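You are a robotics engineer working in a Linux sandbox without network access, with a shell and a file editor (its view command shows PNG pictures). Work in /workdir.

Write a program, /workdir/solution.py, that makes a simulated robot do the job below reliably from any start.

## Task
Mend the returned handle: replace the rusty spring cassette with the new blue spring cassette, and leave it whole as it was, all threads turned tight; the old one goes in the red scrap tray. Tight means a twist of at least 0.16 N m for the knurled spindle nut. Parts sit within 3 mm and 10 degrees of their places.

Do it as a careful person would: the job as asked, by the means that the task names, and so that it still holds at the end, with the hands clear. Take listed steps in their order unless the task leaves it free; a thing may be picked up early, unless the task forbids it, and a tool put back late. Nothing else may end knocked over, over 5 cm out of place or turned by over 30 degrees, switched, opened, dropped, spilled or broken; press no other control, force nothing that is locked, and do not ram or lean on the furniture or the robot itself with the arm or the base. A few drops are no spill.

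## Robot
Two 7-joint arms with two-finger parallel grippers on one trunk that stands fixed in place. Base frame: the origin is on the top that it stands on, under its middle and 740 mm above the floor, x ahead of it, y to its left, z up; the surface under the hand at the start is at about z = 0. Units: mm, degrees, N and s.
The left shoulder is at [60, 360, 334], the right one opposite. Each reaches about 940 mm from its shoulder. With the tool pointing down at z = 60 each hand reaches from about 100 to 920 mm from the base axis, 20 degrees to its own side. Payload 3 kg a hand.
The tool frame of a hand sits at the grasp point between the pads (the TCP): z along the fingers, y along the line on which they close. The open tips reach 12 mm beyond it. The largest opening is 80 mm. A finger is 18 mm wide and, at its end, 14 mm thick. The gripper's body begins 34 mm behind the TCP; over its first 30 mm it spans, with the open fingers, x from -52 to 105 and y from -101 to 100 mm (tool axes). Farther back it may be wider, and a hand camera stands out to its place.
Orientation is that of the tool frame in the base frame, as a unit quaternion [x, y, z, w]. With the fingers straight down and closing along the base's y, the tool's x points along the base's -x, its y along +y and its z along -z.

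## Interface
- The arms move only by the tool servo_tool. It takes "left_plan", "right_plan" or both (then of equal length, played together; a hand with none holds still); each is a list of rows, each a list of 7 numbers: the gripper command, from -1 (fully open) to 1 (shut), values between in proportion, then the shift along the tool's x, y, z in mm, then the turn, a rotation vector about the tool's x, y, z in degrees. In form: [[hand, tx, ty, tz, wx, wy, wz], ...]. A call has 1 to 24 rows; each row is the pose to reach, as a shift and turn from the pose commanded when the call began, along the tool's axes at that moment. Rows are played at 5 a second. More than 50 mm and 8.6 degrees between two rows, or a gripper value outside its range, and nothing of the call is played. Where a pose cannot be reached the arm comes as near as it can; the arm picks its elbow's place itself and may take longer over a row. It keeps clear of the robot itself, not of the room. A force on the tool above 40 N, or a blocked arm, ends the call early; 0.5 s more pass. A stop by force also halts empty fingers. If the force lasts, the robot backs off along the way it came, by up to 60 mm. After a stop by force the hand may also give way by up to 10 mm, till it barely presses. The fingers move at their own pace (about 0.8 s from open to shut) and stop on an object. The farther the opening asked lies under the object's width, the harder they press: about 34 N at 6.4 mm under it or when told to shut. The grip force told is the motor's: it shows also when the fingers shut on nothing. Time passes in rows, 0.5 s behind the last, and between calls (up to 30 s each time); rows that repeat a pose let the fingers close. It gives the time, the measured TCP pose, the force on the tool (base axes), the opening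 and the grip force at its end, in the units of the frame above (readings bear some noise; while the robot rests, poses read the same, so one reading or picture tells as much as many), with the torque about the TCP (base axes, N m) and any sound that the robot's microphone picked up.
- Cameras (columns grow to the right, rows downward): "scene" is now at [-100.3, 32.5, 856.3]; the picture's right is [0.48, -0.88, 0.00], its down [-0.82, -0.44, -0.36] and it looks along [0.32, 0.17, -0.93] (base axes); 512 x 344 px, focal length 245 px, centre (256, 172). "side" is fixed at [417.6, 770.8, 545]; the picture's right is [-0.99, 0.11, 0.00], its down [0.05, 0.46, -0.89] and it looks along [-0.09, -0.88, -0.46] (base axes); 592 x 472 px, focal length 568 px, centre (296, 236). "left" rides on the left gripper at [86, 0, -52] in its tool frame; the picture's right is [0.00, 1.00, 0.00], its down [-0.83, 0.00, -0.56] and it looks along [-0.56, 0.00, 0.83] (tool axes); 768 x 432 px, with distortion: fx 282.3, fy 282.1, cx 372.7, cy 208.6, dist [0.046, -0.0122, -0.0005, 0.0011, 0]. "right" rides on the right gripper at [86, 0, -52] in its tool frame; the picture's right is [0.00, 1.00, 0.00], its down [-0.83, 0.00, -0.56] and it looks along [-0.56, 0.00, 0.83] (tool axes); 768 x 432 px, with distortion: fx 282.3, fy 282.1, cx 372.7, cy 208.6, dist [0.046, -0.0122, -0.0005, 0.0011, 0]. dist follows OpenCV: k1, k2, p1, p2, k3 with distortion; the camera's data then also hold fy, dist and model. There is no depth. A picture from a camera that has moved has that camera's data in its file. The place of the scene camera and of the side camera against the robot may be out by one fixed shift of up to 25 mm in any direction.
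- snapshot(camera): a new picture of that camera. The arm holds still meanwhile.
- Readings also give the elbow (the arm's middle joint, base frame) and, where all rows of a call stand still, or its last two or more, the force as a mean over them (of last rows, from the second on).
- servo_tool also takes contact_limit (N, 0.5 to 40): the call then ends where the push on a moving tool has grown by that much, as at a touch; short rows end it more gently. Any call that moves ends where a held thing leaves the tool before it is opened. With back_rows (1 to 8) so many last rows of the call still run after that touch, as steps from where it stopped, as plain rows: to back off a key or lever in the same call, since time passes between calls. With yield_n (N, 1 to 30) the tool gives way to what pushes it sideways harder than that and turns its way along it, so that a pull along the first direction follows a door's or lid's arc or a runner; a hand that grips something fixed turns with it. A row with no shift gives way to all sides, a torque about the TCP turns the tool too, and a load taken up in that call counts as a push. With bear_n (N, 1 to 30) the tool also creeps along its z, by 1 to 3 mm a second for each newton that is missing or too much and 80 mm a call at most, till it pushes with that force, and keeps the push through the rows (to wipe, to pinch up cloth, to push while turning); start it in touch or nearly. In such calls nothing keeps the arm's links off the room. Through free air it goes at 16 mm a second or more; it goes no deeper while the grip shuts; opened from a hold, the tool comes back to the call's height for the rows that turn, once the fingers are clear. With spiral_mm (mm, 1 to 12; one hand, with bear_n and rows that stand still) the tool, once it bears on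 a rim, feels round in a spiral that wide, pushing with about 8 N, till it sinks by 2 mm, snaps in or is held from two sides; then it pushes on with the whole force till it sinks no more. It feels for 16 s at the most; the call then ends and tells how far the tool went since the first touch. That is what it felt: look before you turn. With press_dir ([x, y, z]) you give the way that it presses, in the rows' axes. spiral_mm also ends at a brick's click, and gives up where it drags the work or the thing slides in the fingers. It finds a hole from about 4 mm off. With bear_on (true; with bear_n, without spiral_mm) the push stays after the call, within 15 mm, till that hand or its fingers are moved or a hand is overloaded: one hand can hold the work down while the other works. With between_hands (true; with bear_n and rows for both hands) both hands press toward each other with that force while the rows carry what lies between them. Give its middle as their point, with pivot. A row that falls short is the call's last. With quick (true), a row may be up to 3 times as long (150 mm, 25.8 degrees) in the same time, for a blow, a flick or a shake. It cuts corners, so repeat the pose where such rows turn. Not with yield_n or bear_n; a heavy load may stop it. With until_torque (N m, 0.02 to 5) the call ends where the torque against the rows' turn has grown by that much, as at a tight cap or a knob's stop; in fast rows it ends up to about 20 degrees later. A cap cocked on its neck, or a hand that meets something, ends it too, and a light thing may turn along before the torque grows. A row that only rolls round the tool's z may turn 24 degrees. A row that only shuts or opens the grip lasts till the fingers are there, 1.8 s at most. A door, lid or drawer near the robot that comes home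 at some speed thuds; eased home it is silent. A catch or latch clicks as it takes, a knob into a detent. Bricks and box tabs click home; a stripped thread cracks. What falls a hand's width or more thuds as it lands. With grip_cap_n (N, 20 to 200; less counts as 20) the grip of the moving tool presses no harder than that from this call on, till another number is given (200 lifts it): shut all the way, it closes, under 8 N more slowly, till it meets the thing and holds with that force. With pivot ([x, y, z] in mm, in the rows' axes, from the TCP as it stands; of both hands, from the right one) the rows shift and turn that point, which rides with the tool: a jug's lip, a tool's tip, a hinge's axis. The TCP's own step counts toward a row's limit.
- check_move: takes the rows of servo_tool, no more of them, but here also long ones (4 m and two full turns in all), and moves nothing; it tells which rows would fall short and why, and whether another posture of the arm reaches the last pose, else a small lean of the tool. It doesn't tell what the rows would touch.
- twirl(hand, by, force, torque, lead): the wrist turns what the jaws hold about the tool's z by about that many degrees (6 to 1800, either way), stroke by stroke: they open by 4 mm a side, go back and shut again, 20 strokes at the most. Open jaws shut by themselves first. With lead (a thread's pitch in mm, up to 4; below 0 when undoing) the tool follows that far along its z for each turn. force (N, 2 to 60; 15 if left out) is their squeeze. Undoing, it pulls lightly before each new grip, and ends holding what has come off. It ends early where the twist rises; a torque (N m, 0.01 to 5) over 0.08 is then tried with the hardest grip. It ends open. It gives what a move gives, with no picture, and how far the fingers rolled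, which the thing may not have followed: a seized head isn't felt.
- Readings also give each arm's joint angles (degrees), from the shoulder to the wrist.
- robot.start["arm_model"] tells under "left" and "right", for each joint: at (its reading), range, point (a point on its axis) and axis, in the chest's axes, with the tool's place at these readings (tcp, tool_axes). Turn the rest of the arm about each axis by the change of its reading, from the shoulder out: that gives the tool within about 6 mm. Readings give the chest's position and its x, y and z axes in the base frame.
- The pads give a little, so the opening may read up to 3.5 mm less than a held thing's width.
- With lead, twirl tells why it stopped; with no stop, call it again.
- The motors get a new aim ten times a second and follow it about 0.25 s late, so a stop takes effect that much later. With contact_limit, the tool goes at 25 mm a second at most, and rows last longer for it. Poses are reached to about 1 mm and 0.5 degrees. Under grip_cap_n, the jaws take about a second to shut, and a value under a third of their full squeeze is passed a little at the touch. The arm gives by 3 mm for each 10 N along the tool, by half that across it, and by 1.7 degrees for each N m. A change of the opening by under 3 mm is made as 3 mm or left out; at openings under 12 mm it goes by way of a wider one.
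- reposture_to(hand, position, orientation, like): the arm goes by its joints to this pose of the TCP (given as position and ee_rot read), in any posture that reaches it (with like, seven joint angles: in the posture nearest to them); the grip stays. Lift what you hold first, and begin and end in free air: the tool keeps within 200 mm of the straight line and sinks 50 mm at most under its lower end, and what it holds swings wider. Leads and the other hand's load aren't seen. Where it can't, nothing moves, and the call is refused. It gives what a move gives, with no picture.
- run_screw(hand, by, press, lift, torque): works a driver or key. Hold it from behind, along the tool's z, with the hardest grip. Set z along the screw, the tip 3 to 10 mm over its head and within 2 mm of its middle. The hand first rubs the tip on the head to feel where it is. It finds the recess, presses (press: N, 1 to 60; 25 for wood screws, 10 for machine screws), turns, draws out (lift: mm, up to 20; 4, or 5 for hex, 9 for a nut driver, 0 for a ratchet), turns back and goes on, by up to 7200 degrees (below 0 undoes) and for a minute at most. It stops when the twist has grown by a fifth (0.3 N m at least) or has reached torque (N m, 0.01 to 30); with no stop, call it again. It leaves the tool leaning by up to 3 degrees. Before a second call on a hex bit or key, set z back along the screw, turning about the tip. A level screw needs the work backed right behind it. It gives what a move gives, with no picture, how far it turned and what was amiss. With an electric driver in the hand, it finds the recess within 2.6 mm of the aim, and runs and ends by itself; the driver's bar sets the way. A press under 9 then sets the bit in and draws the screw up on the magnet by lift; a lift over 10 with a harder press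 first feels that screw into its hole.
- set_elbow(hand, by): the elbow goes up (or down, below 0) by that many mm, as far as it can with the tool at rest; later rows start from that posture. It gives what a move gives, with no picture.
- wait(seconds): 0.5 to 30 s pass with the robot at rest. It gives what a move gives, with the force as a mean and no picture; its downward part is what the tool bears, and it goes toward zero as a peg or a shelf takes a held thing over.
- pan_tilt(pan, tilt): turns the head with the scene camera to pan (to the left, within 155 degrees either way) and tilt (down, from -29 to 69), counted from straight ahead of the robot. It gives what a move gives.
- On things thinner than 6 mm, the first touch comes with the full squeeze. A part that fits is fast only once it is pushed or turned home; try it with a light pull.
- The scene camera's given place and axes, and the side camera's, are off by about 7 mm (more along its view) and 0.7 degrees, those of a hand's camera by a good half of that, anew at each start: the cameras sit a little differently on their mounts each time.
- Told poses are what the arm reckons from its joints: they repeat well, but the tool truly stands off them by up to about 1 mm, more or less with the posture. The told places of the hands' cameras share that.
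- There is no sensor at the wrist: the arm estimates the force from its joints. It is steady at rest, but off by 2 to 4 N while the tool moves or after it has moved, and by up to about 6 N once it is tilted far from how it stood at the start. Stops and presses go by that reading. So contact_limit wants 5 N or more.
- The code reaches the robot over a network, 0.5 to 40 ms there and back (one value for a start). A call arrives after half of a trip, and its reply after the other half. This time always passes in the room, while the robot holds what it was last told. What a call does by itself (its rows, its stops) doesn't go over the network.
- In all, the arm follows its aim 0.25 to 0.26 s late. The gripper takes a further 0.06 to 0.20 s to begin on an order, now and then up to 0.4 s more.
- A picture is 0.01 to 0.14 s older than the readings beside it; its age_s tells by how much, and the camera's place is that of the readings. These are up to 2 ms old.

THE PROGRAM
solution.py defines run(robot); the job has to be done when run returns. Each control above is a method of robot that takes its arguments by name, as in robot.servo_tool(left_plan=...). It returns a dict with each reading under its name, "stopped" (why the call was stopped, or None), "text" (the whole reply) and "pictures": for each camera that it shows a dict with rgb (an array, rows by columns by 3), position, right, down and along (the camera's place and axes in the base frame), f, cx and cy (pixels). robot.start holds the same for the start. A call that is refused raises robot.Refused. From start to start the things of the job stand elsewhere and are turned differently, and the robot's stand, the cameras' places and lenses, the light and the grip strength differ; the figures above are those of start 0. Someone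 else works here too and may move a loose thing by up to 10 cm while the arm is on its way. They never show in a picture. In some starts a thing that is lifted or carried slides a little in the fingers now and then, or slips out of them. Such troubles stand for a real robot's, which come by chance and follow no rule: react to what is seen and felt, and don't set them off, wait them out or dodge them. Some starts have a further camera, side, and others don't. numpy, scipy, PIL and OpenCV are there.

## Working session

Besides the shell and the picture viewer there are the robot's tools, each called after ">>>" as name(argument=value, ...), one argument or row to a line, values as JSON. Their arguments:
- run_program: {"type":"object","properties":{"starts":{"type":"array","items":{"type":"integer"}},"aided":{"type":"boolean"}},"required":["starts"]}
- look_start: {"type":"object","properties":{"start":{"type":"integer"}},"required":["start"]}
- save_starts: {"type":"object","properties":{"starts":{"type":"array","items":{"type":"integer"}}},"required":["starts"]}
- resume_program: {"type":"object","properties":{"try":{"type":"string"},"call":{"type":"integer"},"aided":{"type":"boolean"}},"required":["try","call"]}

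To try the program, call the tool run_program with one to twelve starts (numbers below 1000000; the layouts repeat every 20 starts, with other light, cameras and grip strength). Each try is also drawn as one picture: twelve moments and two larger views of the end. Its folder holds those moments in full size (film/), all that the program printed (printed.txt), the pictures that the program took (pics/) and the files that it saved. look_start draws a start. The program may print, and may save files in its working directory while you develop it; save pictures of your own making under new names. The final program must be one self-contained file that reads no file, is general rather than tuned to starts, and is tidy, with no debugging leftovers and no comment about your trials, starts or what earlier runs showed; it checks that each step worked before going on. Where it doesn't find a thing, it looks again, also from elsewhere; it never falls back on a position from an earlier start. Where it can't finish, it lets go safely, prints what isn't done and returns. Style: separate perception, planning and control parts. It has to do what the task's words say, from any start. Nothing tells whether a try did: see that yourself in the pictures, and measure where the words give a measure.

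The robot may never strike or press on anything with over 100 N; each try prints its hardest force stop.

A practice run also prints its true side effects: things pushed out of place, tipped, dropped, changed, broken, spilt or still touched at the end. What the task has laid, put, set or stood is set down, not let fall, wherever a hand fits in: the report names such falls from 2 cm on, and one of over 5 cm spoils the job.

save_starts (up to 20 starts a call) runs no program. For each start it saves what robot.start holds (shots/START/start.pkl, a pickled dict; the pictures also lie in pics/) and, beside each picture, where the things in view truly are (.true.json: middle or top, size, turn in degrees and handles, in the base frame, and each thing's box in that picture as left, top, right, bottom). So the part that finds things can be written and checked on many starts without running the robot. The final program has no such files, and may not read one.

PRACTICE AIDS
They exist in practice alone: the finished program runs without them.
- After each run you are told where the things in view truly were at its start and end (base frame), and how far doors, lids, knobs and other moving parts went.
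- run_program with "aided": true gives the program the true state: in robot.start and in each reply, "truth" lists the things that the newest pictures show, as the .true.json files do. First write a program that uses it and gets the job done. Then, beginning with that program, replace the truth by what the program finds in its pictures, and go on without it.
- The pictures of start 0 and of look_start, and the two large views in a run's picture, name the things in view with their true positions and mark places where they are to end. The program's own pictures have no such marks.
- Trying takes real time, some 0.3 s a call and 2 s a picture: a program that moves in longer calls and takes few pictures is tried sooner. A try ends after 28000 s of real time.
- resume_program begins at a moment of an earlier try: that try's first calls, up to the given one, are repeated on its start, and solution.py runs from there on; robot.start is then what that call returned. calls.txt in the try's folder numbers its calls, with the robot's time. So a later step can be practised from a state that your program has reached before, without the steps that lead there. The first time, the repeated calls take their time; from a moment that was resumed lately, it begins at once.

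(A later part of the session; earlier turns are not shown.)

```bash
cd /workdir && wc -l src/*.py && cat src/a_head.py && cat dev/mk.sh dev/ed.py
```

```text
  248 src/a_head.py
  443 src/b_perception.py
  576 src/c_planning.py
  619 src/d_control.py
 1886 total
"""Mend the returned handle: swap its rusty spring cassette for the new blue one.

The stack on the square spindle is, from below: spring cassette, stop cam, knurled nut, dust cup.
Units are mm, degrees, N and s. Poses are 4 x 4 matrices in the base frame unless named otherwise.
The file has four parts: what the things look like, perception, planning and control.
"""
import contextlib
import itertools
from dataclasses import dataclass

import cv2
import numpy as np
from scipy.ndimage import gaussian_filter1d
from scipy.optimize import least_squares
from scipy.spatial.transform import Rotation


class Trouble(Exception):
    """A step could not be done."""


class OutOfReach(Trouble):
    """A part can't be taken from where it lies."""


class Mishap(Trouble):
    """Something went wrong that another try may put right."""


class Blocked(Mishap):
    """The arm did not get to where it was sent."""


# ======================================================================================
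# Poses
# ======================================================================================

def shift(x, y, z):
    pose = np.eye(4)
    pose[:3, 3] = x, y, z
    return pose


def turn(x, y, z):
    pose = np.eye(4)
    pose[:3, :3] = Rotation.from_rotvec([x, y, z], degrees=True).as_matrix()
    return pose


def frame(place, yaw=0.0):
    return shift(*place) @ turn(0, 0, yaw)


def tool_pose(place, yaw, lean=0.0):
    """Fingers down, the camera toward yaw + 180; a lean tips the fingers toward the camera's side."""
    return frame(place, yaw) @ turn(0, 180, 0) @ turn(0, lean, 0)


def raised(pose, height):
    return shift(0, 0, height) @ pose


def inverse(pose):
    return np.linalg.inv(pose)


def carry(pose, points):
    """Points (n, 3) moved by one pose or by a stack of them."""
    return points @ np.swapaxes(pose[..., :3, :3], -1, -2) + pose[..., None, :3, 3]


def heading(pose):
    return bearing(pose[:3, 0])


def tilt(pose):
    return float(np.degrees(np.arccos(min(1.0, abs(pose[2, 2])))))


def wrap(angle):
    return (angle + 180.0) % 360.0 - 180.0


def apart(a, b):
    """Level distance between two poses."""
    return float(np.linalg.norm(a[:2, 3] - b[:2, 3]))


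def unit(vectors):
    return vectors / (np.linalg.norm(vectors, axis=-1, keepdims=True) + 1e-9)


def bearing(vector):
    return float(np.degrees(np.arctan2(vector[1], vector[0])))


def rotation_vector(pose):
    return Rotation.from_matrix(pose[:3, :3]).as_rotvec(degrees=True)


def grid(half_x, half_y, step):
    x, y = np.meshgrid(np.arange(-half_x, half_x + 1e-6, step), np.arange(-half_y, half_y + 1e-6, step))
    return np.c_[x.ravel(), y.ravel(), np.zeros(x.size)]


# ======================================================================================
# The things
# ======================================================================================
# An outline is an array of edge points, one row each: place (3), level outward normal (2), the
# height of the wall under the edge, the colour channel, and whether the inside is higher (1) or
# lower (-1) in that channel, or either (0).

LIGHT, BLUE, YELLOW, RED, BROWN = range(5)


def ring(radius, z, channel, sign, count, wall=0.0, skip=0.0):
    angle = np.radians(np.linspace(skip, 360 - skip, count, endpoint=bool(skip)))
    c, s = np.cos(angle), np.sin(angle)
    return np.c_[radius * c, radius * s, np.full(count, z), c, s, np.tile([wall, channel, sign], (count, 1))]


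def side(start, end, z, channel, sign, count, wall=0.0):
    """A straight edge with the inside to its left."""
    start, along = np.array(start, float), np.subtract(end, start)
    points = start + np.linspace(0.15, 0.85, count)[:, None] * along
    normal = np.array([along[1], -along[0]]) / np.linalg.norm(along)
    return np.c_[points, np.tile([z, *normal, wall, channel, sign], (count, 1))]


def oblong(x0, x1, y0, y1, z, channel, sign, count, wall=0.0):
    corners = [(x0, y0), (x1, y0), (x1, y1), (x0, y1)]
    return np.vstack([side(corners[i], corners[(i + 1) % 4], z, channel, sign, count, wall) for i in range(4)])


def lug(root, reach, half, z, channel, sign):
    corners = [(root, -half), (reach, -half), (reach, half), (root, half)]
    return np.vstack([side(corners[i], corners[i + 1], z, channel, sign, 6, z) for i in range(3)])


def drum_edges(radius, height, channel, sign, bore):
    """The edges that a round part shows from any side, with x toward the camera: its contour, and those on its face."""
    flanks = [(0, s * radius, z, 0, s, 0, channel, sign) for s in (-1, 1) for z in np.linspace(0.15, 0.85, 5) * height]
    return (np.vstack([ring(radius, height, channel, sign, 24, wall=height), flanks]),
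            np.vstack([ring(radius, height, LIGHT, 0, 7, skip=110) * [-1, 1, 1, -1, 1, 1, 1, 1],
                       ring(bore, height, channel if sign else LIGHT, -1, 12 * (bore > 0))]))


@dataclass(frozen=True, eq=False)
class Part:
    """A loose round part. Its frame is under its middle, with x toward the lug, if it has one."""
    name: str
    radius: float
    height: float
    reach: float          # radius with the lug
    rise: float           # how far above its underside the finger tips take it
    rests: tuple          # heights at which its underside may rest on the spindle, its seat first
    lug_way: float        # its yaw in the handle
    rings: np.ndarray     # the edges that look the same however it is turned
    marks: np.ndarray     # the edges that show how it is turned
    body: tuple           # the edges that it shows however it has fallen
    tint: tuple           # the range of its hue (red is 0, yellow 90) and that of its saturation
    plain: float          # the score by which it is plainly known then
    telltale: tuple       # an edge that only one face has (radius, channel, sign), and whether that is the underside

    @property
    def seat(self):
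        return self.rests[0]

    @property
    def keyed(self):
        return len(self.marks) > 0

    @property
    def opening(self):
        """How wide the jaws open to go round it."""
        return 2 * self.radius + 20

    @property
    def play(self):
        """How far it can slide down in the fingers before they lose it."""
        return self.height - self.rise

    @property
    def outline(self):
        return np.vstack([self.rings, self.marks])

    @property
    def flip(self):
        """From its frame to the frame that it seems to have when it lies upside down, and back."""
        return shift(0, 0, self.height) @ turn(180, 0, 0)

    def middle(self, pose):
        return pose[:3, 3] + pose[:3, 2] * self.height / 2

    def middle_height(self, upness):
        """How high its middle is above level ground, where its axis has that upward part."""
        return self.radius * np.sqrt(np.maximum(0, 1 - upness ** 2)) + self.height / 2 * np.abs(upness)


def cassette(name, channel, coloured_to, tint, telltale):
    """A spring cassette whose colour reaches out to that radius."""
    marks = np.vstack([lug(18.7, 24.0, 3.5, 12, channel, 1), oblong(-4.2, 4.2, -4.2, 4.2, 13, channel, -1, 4)])
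    return Part(name, 18.7, 13, 24.3, 3.5, (80, SQUARE_TOP, STUD_TOP), -90,
                ring(coloured_to, 13, channel, 1, 48, wall=13, skip=18), marks,
                drum_edges(18.7, 13, channel, 1, 4.7), tint, 0.8, telltale)


# The handle's frame is on the bench under the spindle, with y toward the yellow label.
HOLDER_FOOT = 8.0
PLATE_TOP = 80.0
SQUARE_TOP = 101.0
STUD_TOP = 110.0
LABEL = oblong(-12, 12, 40, 80, PLATE_TOP, YELLOW, 1, 10)
HOLDER = np.vstack([LABEL, side((-55, 150), (-55, -150), 8, LIGHT, -1, 16, wall=8),
                    side((-55, -150), (55, -150), 8, LIGHT, -1, 6, wall=8),
                    side((55, -150), (55, 150), 8, LIGHT, -1, 16, wall=8),
                    side((55, 150), (-55, 150), 8, LIGHT, -1, 6, wall=8)])
CUP_TOP = np.vstack([ring(28, 120, channel, 1, 24) for channel in (YELLOW, LIGHT)])
PLATE = np.vstack([LABEL] + [side((32 * s, y * s), (32 * s, (y + 60) * s), PLATE_TOP, LIGHT, 1, 8)
                             for s in (-1, 1) for y in (-92, 32)])
THREAD_PITCH = 1.0
THREAD_TURNS = 6.2

NO_MARKS = np.zeros((0, 8))
NEW = cassette("blue spring cassette", BLUE, 18.7, (-140, -90, 0.12, 9), (16.0, BLUE, -1, False))
OLD = cassette("rusty spring cassette", BROWN, 18.4, (9, 45, 0.14, 9), None)
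CAM = Part("stop cam", 13.2, 9, 22.5, 1.8, (93, SQUARE_TOP, STUD_TOP), 90,
           ring(13.2, 8.6, YELLOW, 1, 36, wall=8.2, skip=30),
           np.vstack([lug(13.2, 22.0, 5.0, 7, YELLOW, 1), oblong(-4.25, 4.25, -4.25, 4.25, 9, YELLOW, -1, 5)]),
           drum_edges(13.2, 9, YELLOW, 1, 4.7), (45, 85, 0.2, 9), 0.85, None)
NUT = Part("spindle nut", 12.8, 12, 13, 1.8, (102, 102 + THREAD_TURNS * THREAD_PITCH), 0,
           np.vstack([ring(12.8, 12, LIGHT, 0, 32, wall=12), ring(3.3, 12, LIGHT, -1, 20)]), NO_MARKS,
           drum_edges(12.8, 12, LIGHT, 0, 3.3), (-180, 180, 0, 0.3), 0.45, (9.2, LIGHT, 1, True))
CUP = Part("dust cup", 28, 40, 28, 16, (80,), 0,
           np.vstack([ring(28, 38, channel, 1, 48, wall=38) for channel in (YELLOW, LIGHT)]), NO_MARKS,
           drum_edges(28, 40, YELLOW, 1, 0), (35, 95, 0.04, 0.2), 0.5, (26.0, LIGHT, -1, True))

TRAY = oblong(-55, 55, -75, 75, 26, RED, 1, 10, wall=26)
TRAY_FLOOR = 4.0

# The leaflet's frame is under the middle of its front edge, with x away from the reader. Its print is
# given as patches (left, right, bottom, top, brightness) on the sloping board.
LEAFLET_SLOPE = turn(0, 30, 0)
LEAFLET_PRINT = [(195, -70, 280, 296, -1), (-62, -192, 48, 90, -1), (-55, -180, 126, 136, -1),
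                 (80, 0, 72, 84, -1), (20, -35, 46, 64, -1), (180, 115, 192, 210, -1), (95, -195, 144, 154, -1),
                 (198, 130, 14, 32, -1), (-58, -195, 14, 32, 1), (-58, -195, 102, 118, 1), (95, -45, 14, 30, 1),
                 (95, -45, 118, 136, 1), (195, 108, 146, 172, 1), (95, -195, 226, 240, 1), (-85, -200, 280, 298, 1)]

#!/bin/bash
# mk.sh [final | extra dev files]
cd /workdir
if [ "$1" = final ]; then cat src/*.py > solution.py; else cat src/*.py dev/hooks.py "$@" > solution.py; fi
python3 -m py_compile solution.py && python3 -m pyflakes solution.py 2>/dev/null | head; wc -l solution.py
P, C, B, H = 'src/c_planning.py', 'src/d_control.py', 'src/b_perception.py', 'src/a_head.py'
def sub(path, old, new):
    s = open(path).read(); assert s.count(old) == 1, (path, old, s.count(old)); open(path, 'w').write(s.replace(old, new))
def between(path, start, end, new):
    s = open(path).read(); assert s.count(start) == 1, (start, s.count(start)); a = s.index(start); b = s.index(end, a); open(path, 'w').write(s[:a] + new + s[b:])
```

```bash
cd /workdir && sed -n 1,420p src/d_control.py
```

```text
# ======================================================================================
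# Control
# ======================================================================================

GRIP_FORCE = 40.0
TIGHT = 0.25                                    # N m; the job asks for 0.16, and the arm's reading is rough
SEATED = 5.0                                    # a part that has slid in the fingers seems that far above its seat
CARRY_HEIGHT = STUD_TOP + 7                     # for a part that has slid as far as it can
STILL = np.eye(4)
SURVEY_SPOTS = ((290, -60, 0), (290, 170, 0), (290, -270, 0), (150, -130, 0), (150, 130, 0))
SWEEP_SPOTS = [(130, y, 0) for y in (-170, 0, 170)] + [(340, y, 0) for y in (-500, -300, -100, 100, 300, 500)]


@dataclass
class Load:
    """A part in the hand, and the tool's pose in the part's frame."""
    part: Part
    grip: np.ndarray

    @property
    def balls(self):
        balls = part_balls(self.part)
        return np.c_[carry(inverse(self.grip), balls[:, :3]), balls[:, 3]]


class Arm:
    """One arm with its gripper and camera. Its aim is the pose last commanded, its pose the one last read."""

    def __init__(self, robot, side):
        self.robot, self.side = robot, side
        self.mount_error, self.calibrated, self.first_views = np.zeros(6), False, []
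        self.jaw_command, self.load, self.heard = -1.0, None, ""
        self.read(robot.start)
        self.aim = self.pose

    def read(self, reply):
        def reading(name):
            return np.array(reply[f"{self.side}_{name}"], float)

        self.pose = shift(*reading("position"))
        self.pose[:3, :3] = Rotation.from_quat(reading("ee_rot")).as_matrix()
        self.joints, self.opening = reading("joint angles"), float(reading("opening"))
        self.heard += "".join(line for line in reply["text"].splitlines() if line.startswith("heard"))

    def call(self, control, **arguments):
        """Use one of the robot's controls, and notice at once when the load is lost."""
        try:
            reply = getattr(self.robot, control)(**arguments)
        except self.robot.Refused as refusal:
            raise Blocked(f"{control} was refused: {refusal}") from None
        self.read(reply)
        if self.load and not self.holds(self.load.part, self.load.grip):
            self.load, self.aim = None, self.pose
            raise Mishap("it has slipped out of the fingers")
        return reply

    def look(self):
        return View(self.robot.snapshot(camera=self.side)["pictures"][self.side], self.mount_error)

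    def play(self, steps, **options):
        """Play poses that are given from the aim, one row each. False if the call was stopped."""
        plan = np.array([[self.jaw_command, *step[:3, 3], *rotation_vector(step)] for step in steps])
        stopped = self.call("servo_tool", **{f"{self.side}_plan": plan.tolist()}, **options)["stopped"]
        self.aim = self.pose if stopped or "bear_n" in options else self.aim @ steps[-1]
        return not stopped

    def move(self, target, step=25.0, **options):
        """Go straight to the target, so many mm a row. False if the call was stopped."""
        while True:
            rest = inverse(self.aim) @ target
            way, spin = rest[:3, 3], rotation_vector(rest)
            count = int(max(np.linalg.norm(way) / step, np.linalg.norm(spin) / 8)) + 1
            shares = np.arange(1, min(count, 24) + 1) / count
            if not self.play([shift(*way * share) @ turn(*spin * share) for share in shares], **options):
                return False
            if count <= 24:
                return True

    def is_at(self, target, within=2.0):
        miss = inverse(target) @ self.pose
        return np.linalg.norm(miss[:3, 3]) < within and np.linalg.norm(rotation_vector(miss)) < 2

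    def reach(self, target, **options):
        """Go straight to the target through free air, and see to it that the tool is there."""
        for within in (1.3, 2.0, 2.0):
            unhindered = self.move(target, **options)
            if self.is_at(target, within if unhindered else 2.0):
                return
            if not unhindered:
                raise Blocked("the hand was stopped on its way")
            self.aim = self.pose
        raise Blocked("the hand fell short of its place")

    def swing(self, pose, posture):
        """Go by the joints to the pose, in about that posture."""
        stopped = self.call("reposture_to", hand=self.side, position=pose[:3, 3].tolist(), like=posture.tolist(),
                            orientation=Rotation.from_matrix(pose[:3, :3]).as_quat().tolist())["stopped"]
        self.aim = pose if self.is_at(pose) else self.pose
        if stopped:
            raise Mishap(f"the arm was {stopped}")

    def open(self, opening):
        self.jaw_command, self.load = 1 - 2 * min(opening, WIDEST) / WIDEST, None
        self.play([STILL])

    def shut(self):
        self.jaw_command = 1.0
        self.play([STILL] * 3, grip_cap_n=GRIP_FORCE)

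    def holds(self, part, grip=STILL):
        """Whether the jaws are as far apart as the part keeps them, across its width or its faces."""
        least, most = (part.height,) * 2 if abs(grip[2, 1]) > 0.7 else (2 * part.radius, part.radius + part.reach)
        return least - 4.5 < self.opening < most + 2.5

    def twirl(self, by, force):
        """Turn what is between the jaws along its thread. Returns how far, and whether it stopped early."""
        self.load = None
        reply = self.call("twirl", hand=self.side, by=by, force=force, lead=float(np.sign(by)) * THREAD_PITCH)
        self.aim = self.pose
        return abs(reply["fingers rolled"]), bool(reply["stopped"])


class Job:
    """The steps of the repair. One arm works at a time, while the other is parked."""

    def __init__(self, robot):
        chest = shift(*robot.start["chest position"])
        chest[:3, :3] = np.transpose(robot.start["chest axes"])
        self.arms = {side: Arm(robot, side) for side in OTHER}
        self.room = Room({side: Chain(robot.start["arm_model"][side], chest) for side in OTHER})
        self.planner = Planner(self.room)
        self.arm = self.arms["right"]
        self.fitter = self.stance = None
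        self.survey_spots = list(SURVEY_SPOTS)

    def steps(self):
        """The job in its order: what each step is, and what does it."""
        plan = self.planner
        return [("find the handle, the tray and the new cassette", self.survey),
                ("take off the dust cup", lambda: self.bring(CUP, plan.bench)),
                ("take off the nut", lambda: self.bring(NUT, plan.plate)),
                ("take off the stop cam", lambda: self.bring(CAM, plan.plate)),
                ("put the rusty cassette in the scrap tray", self.scrap),
                ("fit the blue cassette", lambda: self.bring(NEW, plan.spindle)),
                ("fit the stop cam", lambda: self.bring(CAM, plan.spindle)),
                ("fit the nut and turn it tight", lambda: self.bring(NUT, plan.spindle)),
                ("press on the dust cup", lambda: self.bring(CUP, plan.spindle))]

    # ---- getting about ----

    def follow(self, postures, end=None):
        """Go through the postures, by the joints or else with the tool along the same way; end is the last pose."""
        arm, chain, hops = self.arm, self.room.chains[self.arm.side], []
        for start, goal in zip([arm.joints] + postures, postures):
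            hops += list(np.linspace(start, goal, int(np.abs(goal - start)[:6].max() / 45) + 2)[1:])
        poses = chain.forward(np.array(hops))[0]
        if end is not None:
            poses[-1] = end
        for pose, posture in zip(poses, hops):
            try:
                arm.swing(pose, posture)
            except Blocked:
                for stop in [*chain.forward(np.linspace(arm.joints, posture, 5)[1:-1])[0], pose]:
                    arm.reach(stop)

    def travel(self, posture, pose=None):
        arm = self.arm
        self.stance = arm.side, posture
        way = self.planner.route(arm.side, arm.joints, posture, arm.opening, arm.load and arm.load.balls)
        if way is None:
            raise Blocked("there is no free way for the arm")
        self.follow(way, pose)

    def use(self, side):
        """Make ready to work with one arm: the other is parked, and this one's camera is calibrated."""
        self.park(self.arms[OTHER[side]])
        self.arm = self.arms[side]
        if not self.arm.calibrated:
            self.calibrate()

    def park(self, arm):
        self.arm, parking = arm, self.room.parking[arm.side]
        if np.abs(arm.joints - parking).max() > 20:
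            self.travel(parking)

    def centre_wrist(self):
        """Roll the hand till its last joint has room to turn either way."""
        arm = self.arm
        arm.reach(arm.aim @ turn(0, 0, self.room.chains[arm.side].roll_to_middle(arm.joints)))

    def back_off(self):
        """Take the open hand away from whatever it is next to."""
        arm = self.arm
        if arm.pose[2, 3] < 70 + PLATE_TOP * self.room.over_handle(arm.pose):
            arm.reach(arm.aim @ shift(0, 0, -HOVER))

    def views_from(self, postures):
        """Each of the postures that the arm gets to, with the picture from there."""
        for posture in postures:
            with contextlib.suppress(Blocked):
                self.travel(posture)
                yield posture, self.arm.look()

    def views_of(self, spot, *sights):
        """Pictures of the spot, one for each distance and lean, or as near to them as the arm can get."""
        def postures(distance, lean):
            for farther, steeper in itertools.product((0, 45, 90), (0, 12, -12)):
                found = self.planner.sights(arm.side, spot, distance + farther, lean + steeper, arm.joints, taken)
                yield from found[:2]

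        arm, taken = self.arm, []
        for sight in sights:
            for _, view in itertools.islice(self.views_from(itertools.islice(postures(*sight), 2)), 1):
                taken.append(view.place)
                yield view

    def revisit(self):
        """Pairs of pictures of the handle: those that were taken first, and new ones from the same places."""
        self.use(self.fitter)
        return [(before, after) for posture, before in self.arm.first_views for _, after in self.views_from([posture])]

    def overviews(self):
        """Pictures of the bench from above, each from another place."""
        for _ in SURVEY_SPOTS:
            self.survey_spots.append(self.survey_spots.pop(0))
            yield from self.views_of(self.survey_spots[-1], (430, STRAIGHT_DOWN))

    # ---- finding things ----

    def survey(self):
        """Find the handle, the tray, the leaflet and the new cassette, and choose the arm for the spindle."""
        room = self.room
        for side in ("left", "right"):
            self.arm = self.arms[side]
            self.follow([room.chains[side].drawn_in(self.arm.joints)] + [room.parking[side]] * (side == "left"))
        views, handle = [], None
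        for view in self.overviews():
            views.append(view)
            handle = find_handle(view) if handle is None else handle
            room.tray = find_tray(view) if room.tray is None else room.tray
            if handle is not None and room.tray is not None:
                break
        else:
            raise Trouble("the handle or the scrap tray is not to be seen")
        slanted = list(self.views_of(handle[:3, 3] + [230, 0, 0], (500, 10)))
        room.handle, room.leaflet = handle, find_leaflet(views[-1:] + slanted, handle)
        room.parts = {part: raised(handle, part.seat) @ turn(0, 0, part.lug_way) for part in (OLD, CAM, NUT, CUP)}
        self.fitter = self.planner.fitter()
        self.use(self.fitter)
        tries = [find_part(view, NEW, shift(250, 0, 0), 520, lambda places: room.supported(NEW, places))
                 for view in views]
        room.parts[NEW], share = max(tries, key=by_score)
        if share < SEEN:
            self.search(NEW, room.parts[NEW][:3, 3])

    def calibrate(self):
        """Learn how the camera sits on the hand, and where exactly the handle is."""
        arm, room = self.arm, self.room
        arm.first_views = list(self.views_from(self.planner.calibration_postures(arm.side, arm.joints)))
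        arm.calibrated, views = True, [view for _, view in arm.first_views]
        mount_error, handle, share = calibrate(views, room.handle) if len(views) >= 3 else (None, None, 0)
        if share > 0.4:
            arm.mount_error = mount_error
            if arm.side == self.fitter:
                room.set_handle(handle)
        elif arm.side == self.fitter:
            raise Trouble("the handle is not seen well enough to work on it")

    def sweep(self, spot):
        """Close pictures of the whole bench, one at a time, those near the spot first."""
        for place in sorted(np.array(SWEEP_SPOTS), key=lambda place: np.linalg.norm(place - spot)):
            self.use(self.planner.onlooker(place, self.arm.side))
            yield from self.views_of(place, (280, STRAIGHT_DOWN))

    def search(self, part, spot):
        """Look for a part, however it lies: at the spot first, then all over the bench."""
        room, tried, best = self.room, [], Sighting()
        room.parts.pop(part, None)
        room.fallen.discard(part)
        views = list(self.views_of(spot, (280, STRAIGHT_DOWN), (280, 10)))
        on_spindle = [find_on_spindle(view, part, room.handle) for view in views]
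        if len(views) > 1 and min(share for _, share in on_spindle) > SEEN:
            room.parts[part] = on_spindle[-1][0]
            return
        pairs = self.revisit() if part in (NUT, CAM) else []
        for views in filter(None, itertools.chain([[after for _, after in pairs], views], zip(self.sweep(spot)))):
            places = room.resting_places(part, views[0].aim, 230)
            found = find_fallen(views, part, places[~unchanged(pairs, places + [0, 0, 10])], room.floor_for(part))
            for middle in [part.middle(pose) for pose, score in found[:3] if score > 0.7 * part.plain]:
                if best.sureness < 1 and all(np.linalg.norm(middle - other) > 12 for other in tried):
                    tried.append(middle)
                    best = max(best, self.inspect(part, middle), key=lambda sighting: sighting.sureness)
            if best.sureness >= 1:
                break
        if best.sureness < 0.45:
            raise Trouble(f"the {part.name} is not to be seen")
        room.parts[part] = best.pose
        if not best.flat:
            room.fallen.add(part)
        if best.sureness < 0.7:
            raise OutOfReach(f"the {part.name} is not seen well enough to be taken")

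    def inspect(self, part, middle):
        """Take a close look at what may be the part."""
        self.use(self.planner.onlooker(middle, self.arm.side))
        views = list(self.views_of(middle, (200, STRAIGHT_DOWN), (200, 5), (200, 5)))
        return sight_part(views, part, middle, self.room) if len(views) > 1 else Sighting()

    def locate(self, part, view):
        """Find a part in a close view. Returns by how many mm and degrees it lay off.

        A fainter outline will do where the part is expected than anywhere else.
        """
        room, expected, flipped = self.room, self.room.parts[part], False
        if part in room.stacked():
            pose, share = find_on_spindle(view, part, room.handle)
        else:
            pose, share = find_part(view, part, expected, 12)
            if share < SEEN:
                pose, share = find_part(view, part, expected, 120, lambda places: room.supported(part, places))
            flipped = upside_down(view, part, pose) != (part in room.upside_down)
        if share < SEEN - 0.1 * (apart(pose, expected) < 5):
            raise Mishap("it is not seen where it should be")
        room.parts[part] = pose
        room.upside_down ^= {part} if flipped else set()
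        turned = 180 if flipped else abs(wrap(heading(pose) - heading(expected))) * part.keyed
        return np.linalg.norm((pose - expected)[:3, 3]), turned

    def locate_tray(self, view):
        """Find the tray anew in a close view, or else from above."""
        for view in itertools.chain([view], self.overviews()):
            tray = find_tray(view, self.room.tray)
            if tray is not None:
                self.room.tray = tray
                return
        raise Trouble("the scrap tray is not to be seen")

    # ---- moving parts ----

    def bring(self, part, goal_of):
        """Carry a part to its goal, by way of the bench where one grip or one arm won't do."""
        upset = False
        for _ in range(14):
            try:
                if upset:
                    self.recover(part)
                upset, goal = False, goal_of(part)
                leg = self.approach(part, goal)
                self.take(part, leg)
                self.put(self.turn_over() if part in self.room.upside_down else leg.goal)
                if leg.goal is goal:
                    return
            except Mishap as mishap:
                print(f"The {part.name}: {mishap}. Trying again.")
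                upset = True
                if isinstance(mishap, Blocked):
                    self.planner.shun(*self.stance)
        raise Trouble(f"too many mishaps with the {part.name}")

    def scrap(self):
        """Put the rusty cassette in the tray. If it has slipped in where no hand fits, it may stay so."""
        try:
            self.bring(OLD, self.planner.tray)
        except OutOfReach:
            if not self.room.in_tray(OLD):
                raise

    def approach(self, part, goal):
        """Bring a hand over the part, wherever it has got to. Returns the plan for the carry."""
        leg = None
        for look in range(6):
            if leg is None:
                self.room.make_way(self.room.parts[part][:3, 3])
                leg = self.planner.next_leg(part, goal, self.fitter)
            if leg is None:
                raise OutOfReach(f"no arm can carry the {part.name} to its place")
            self.use(leg.side)
            tool = leg.tool(self.room.parts[part])
            costs, postures = self.planner.stances(leg.side, tool[None], leg.opening, part)
            if np.isinf(costs[0]):
                leg = None
                continue
            hover, self.stance = tool @ shift(0, 0, -HOVER), (leg.side, postures[0])
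            if np.abs(postures[0] - self.arm.joints).max() < 15 and apart(hover, self.arm.pose) < 60:
                self.arm.reach(hover)
            else:
                self.travel(postures[0], hover)
            distance, angle = (0, 0) if part in self.room.fallen else self.locate(part, self.arm.look())
            if distance < 2 and angle < 3 + look:
                return leg
            if distance > 12 or angle > 15:
                leg = None
        raise Mishap("it does not stay in its place")

    def take(self, part, leg):
        """Grip the part under the hand, free it from the spindle if it is there, and lift it."""
        arm, room = self.arm, self.room
        pose, stacked = room.parts[part], part in room.stacked()
        tool = leg.tool(pose)
        arm.open(leg.opening)
        self.close_on(part, tool, leg.grip)
        if stacked and part is NUT:
            pose = self.unscrew(pose)
        grip = inverse(pose) @ arm.pose
        arm.load = Load(part, grip @ shift(0, part.middle(inverse(grip))[1], 0))
        del room.parts[part]
        room.fallen.discard(part)
        if stacked and part is CUP:
            arm.move(raised(arm.aim, 16), step=1.5)
        self.lift()
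        if stacked and part is NUT:
            self.centre_wrist()

    def close_on(self, part, tool, grip):
        """Bring the open jaws round the part and shut them."""
        arm = self.arm
        arm.reach(tool @ shift(0, 0, -40))
        arm.reach(tool, step=5, contact_limit=10)
```

```bash
cd /workdir && sed -n 420,620p src/d_control.py
```

```text
        arm.reach(tool, step=5, contact_limit=10)
        arm.shut()
        if not arm.holds(part, grip):
            raise Mishap("the jaws did not close on it")

    def lift(self):
        """Raise the hand till what it holds is clear of the stud, or well off the bench."""
        arm, balls = self.arm, self.arm.load.balls
        underside = (carry(arm.pose, balls[:, :3])[:, 2] - balls[:, 3]).min()
        if underside > PLATE_TOP - 5:
            arm.reach(raised(arm.aim, max(0, CARRY_HEIGHT + arm.load.part.play - underside)), step=6)
        elif underside < 30:
            arm.reach(arm.aim @ shift(0, 0, -35 - arm.load.part.play))

    def turn_over(self):
        """Pass the load, which is upside down, to the other hand. Returns where that can set it down."""
        giver, taker = self.arm, self.arms[OTHER[self.arm.side]]
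        part = giver.load.part
        grip, stances = self.planner.meeting(giver.side, part, giver.load.grip)
        try:
            for self.arm in (giver, taker):
                tool, posture = stances[self.arm.side]
                self.travel(posture, tool @ shift(0, 0, -HOVER))
            giver.reach(stances[giver.side][0])
            taker.open(part.opening)
            self.close_on(part, giver.pose @ inverse(giver.load.grip) @ part.flip @ grip, grip)
            giver.open(part.opening)
            taker.load = Load(part, grip)
            self.room.upside_down.remove(part)
        finally:
            holder, free = (taker, giver) if taker.load else (giver, taker)
            free.open(part.opening)
            free.reach(free.aim @ shift(0, 0, -HOVER))
            self.park(free)
            self.arm = holder
        return self.planner.rest(part, grip)

    def hover_over(self, goal):
        """Carry the load to above the handiest place in the goal. Returns that place."""
        arm, part, grip = self.arm, self.arm.load.part, self.arm.load.grip
        _, place, posture = self.planner.best_place(arm.side, part, grip, goal, arm.joints)
        if place is None:
            raise Mishap("with this grip the arm does not reach its place")
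        above = raised(place @ grip, part.play + min(36, CARRY_HEIGHT - place[2, 3]))
        self.travel(self.room.chains[arm.side].solve(above[None], posture[None])[0][0], above)
        return place

    def put(self, goal):
        """Carry the load to the goal, put it there, and see that it is there."""
        arm, room, part = self.arm, self.room, self.arm.load.part
        place = self.hover_over(goal)
        if goal.kind == "tray":
            self.locate_tray(arm.look())
            place = self.hover_over(self.planner.tray(part))
        fit = {NUT: self.screw_on, CUP: self.press_on}.get(part, self.slip_on)
        (fit if goal.kind == "spindle" else self.set_down)(place @ arm.load.grip)
        room.parts[part] = place
        arm.open(part.opening)
        arm.reach(arm.aim @ shift(0, 0, -HOVER))
        if goal.kind == "rest":
            return self.recover(part)
        view = arm.look()
        if goal.kind == "tray":
            self.locate_tray(view)
        distance, angle = self.locate(part, view)
        if goal.kind == "spindle" and (distance > 3 or angle > 8) or goal.kind == "tray" and not room.in_tray(part):
            raise Mishap("it does not lie as it should")

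    def set_down(self, tool):
        """Lower the load till it touches, which is early if it has slid in the fingers."""
        arm = self.arm
        for _ in range(3):
            arm.move(raised(tool, -2.5), step=3, contact_limit=6)
            if arm.pose[2, 3] < tool[2, 3] + 2:
                return
        if arm.pose[2, 3] > tool[2, 3] + arm.load.part.play + 1:
            raise Blocked("something is in the way")

    def recover(self, part):
        """Get to where the part lies at a known place and the hand is empty."""
        arm, room = self.arm, self.room
        if arm.load:
            self.lift()
            return self.put(self.planner.rest(part, arm.load.grip))
        last = room.parts.pop(part, arm.pose)
        room.upside_down.discard(part)
        arm.open(max(arm.opening, part.opening))
        self.back_off()
        self.use(arm.side)
        spot = last[:3, 3] * [1, 1, 0] + [0, 0, PLATE_TOP * room.over_handle(last) + 10]
        self.search(part, spot)

    def withdraw(self):
        """Leave nothing in the hand, and the hand clear of the work."""
        arm = self.arm
            if arm.load:
                self.recover(arm.load.part)
        with contextlib.suppress(Trouble):
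            if arm.load:
                arm.move(raised(arm.aim, -arm.aim[2, 3]), step=3, contact_limit=6)
        with contextlib.suppress(Trouble):
            arm.open(max(arm.opening, arm.load.part.opening if arm.load else 0))
            self.back_off()
            self.travel(self.room.parking[arm.side])

    # ---- work on the spindle ----

    def unscrew(self, pose):
        """Undo the gripped nut till it is free. Returns its pose then."""
        arm = self.arm
        height, middles = arm.pose[2, 3] - pose[2, 3], []
        for _ in range(6):
            arm.twirl(-800, GRIP_FORCE)
            middles.append(arm.pose[:2, 3])
            if arm.holds(NUT):
                arm.shut()
                if len(middles) > 2:
                    self.room.set_handle(frame((*np.mean(middles, axis=0), 0), heading(self.room.handle)))
                return raised(self.room.handle, arm.pose[2, 3] - height)
        raise Mishap("it does not come off its thread")

    def slip_on(self, tool):
        """Lower a keyed part over the stud and the square, feeling for the way where it catches."""
        def seated():
            return arm.pose[2, 3] < tool[2, 3] + SEATED

        arm = self.arm
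        wiggle = [turn(0, 0, 5 * np.sin(phase)) for phase in np.linspace(0, 2 * np.pi, 17)[1:]]
        for attempt in range(4):
            if attempt > 1:
                arm.play(wiggle, bear_n=6, yield_n=3)
            arm.move(raised(arm.aim, tool[2, 3] - 2 - arm.aim[2, 3]), step=2, contact_limit=7)
            if not seated():
                arm.play([STILL] * 2, bear_n=8, spiral_mm=3 + attempt)
            if seated():
                arm.play([STILL] * 3, bear_n=8)
                return
        raise Mishap("it does not go down on the spindle")

    def screw_on(self, tool):
        """Set the nut on the stud, run it down its thread and turn it tight."""
        arm, whole = self.arm, 360 * THREAD_TURNS
        start = raised(tool, THREAD_TURNS * THREAD_PITCH)
        arm.move(raised(start, -2), step=1.5, contact_limit=6)
        if arm.pose[2, 3] > start[2, 3] + 1.2:
            arm.play([STILL] * 2, bear_n=6, spiral_mm=4)
        self.room.parts[NUT] = raised(self.room.handle, NUT.rests[1])
        rolled = 0.0
        for _ in range(7):
            angle, stopped = arm.twirl(720, 15)
            rolled += angle
            if rolled > whole + (-200 if stopped else 200):
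                return self.tighten(tool)
            arm.reach(tool_pose((*tool[:2, 3], arm.pose[2, 3]), heading(arm.pose) + 180))
        raise Mishap("it does not run down its thread")

    def tighten(self, tool):
        """Turn the nut with the hardest grip till the twist has been reached in two strokes running."""
        arm, reached = self.arm, 0
        roll = self.room.chains[arm.side].roll_to_middle(arm.joints)
        start = tool_pose(tool[:3, 3], heading(arm.pose) + 180) @ turn(0, 0, np.clip(roll - 30, -170, 170))
        for _ in range(10):
            arm.open(NUT.opening - 10)
            arm.reach(start)
            arm.shut()
            if not arm.holds(NUT):
                break
            free = arm.play([turn(0, 0, angle) for angle in range(8, 49, 8)], until_torque=TIGHT)
            reached = 0 if free else reached + 1
            if reached == 2:
                arm.play([turn(0, 0, angle) for angle in (8, 16, 24)])
                return
        raise Mishap("it does not turn tight")

    def press_on(self, tool):
        """Press the cup down till it is heard to snap home."""
        arm = self.arm
        arm.heard = ""
        arm.move(raised(tool, -1), step=2, contact_limit=8)
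        if arm.pose[2, 3] > tool[2, 3] + SEATED:
            arm.play([STILL] * 2, bear_n=8, spiral_mm=5)
        arm.play([STILL] * 10, bear_n=30)
        if "snap" not in arm.heard:
            arm.move(raised(arm.aim, -15), step=1)
        if "snap" not in arm.heard:
            raise Mishap("it does not snap home")


def run(robot):
    """Do the steps in their order. Whatever stops them, the hand lets go safely and goes clear."""
    job = Job(robot)
    steps = job.steps()
    try:
        while steps:
            steps[0][1]()
            print("Done:", steps.pop(0)[0])
    except Exception as trouble:
        print(f"Stopped: {trouble}. Not done: {'; '.join(name for name, _ in steps)}.")
    job.withdraw()
```

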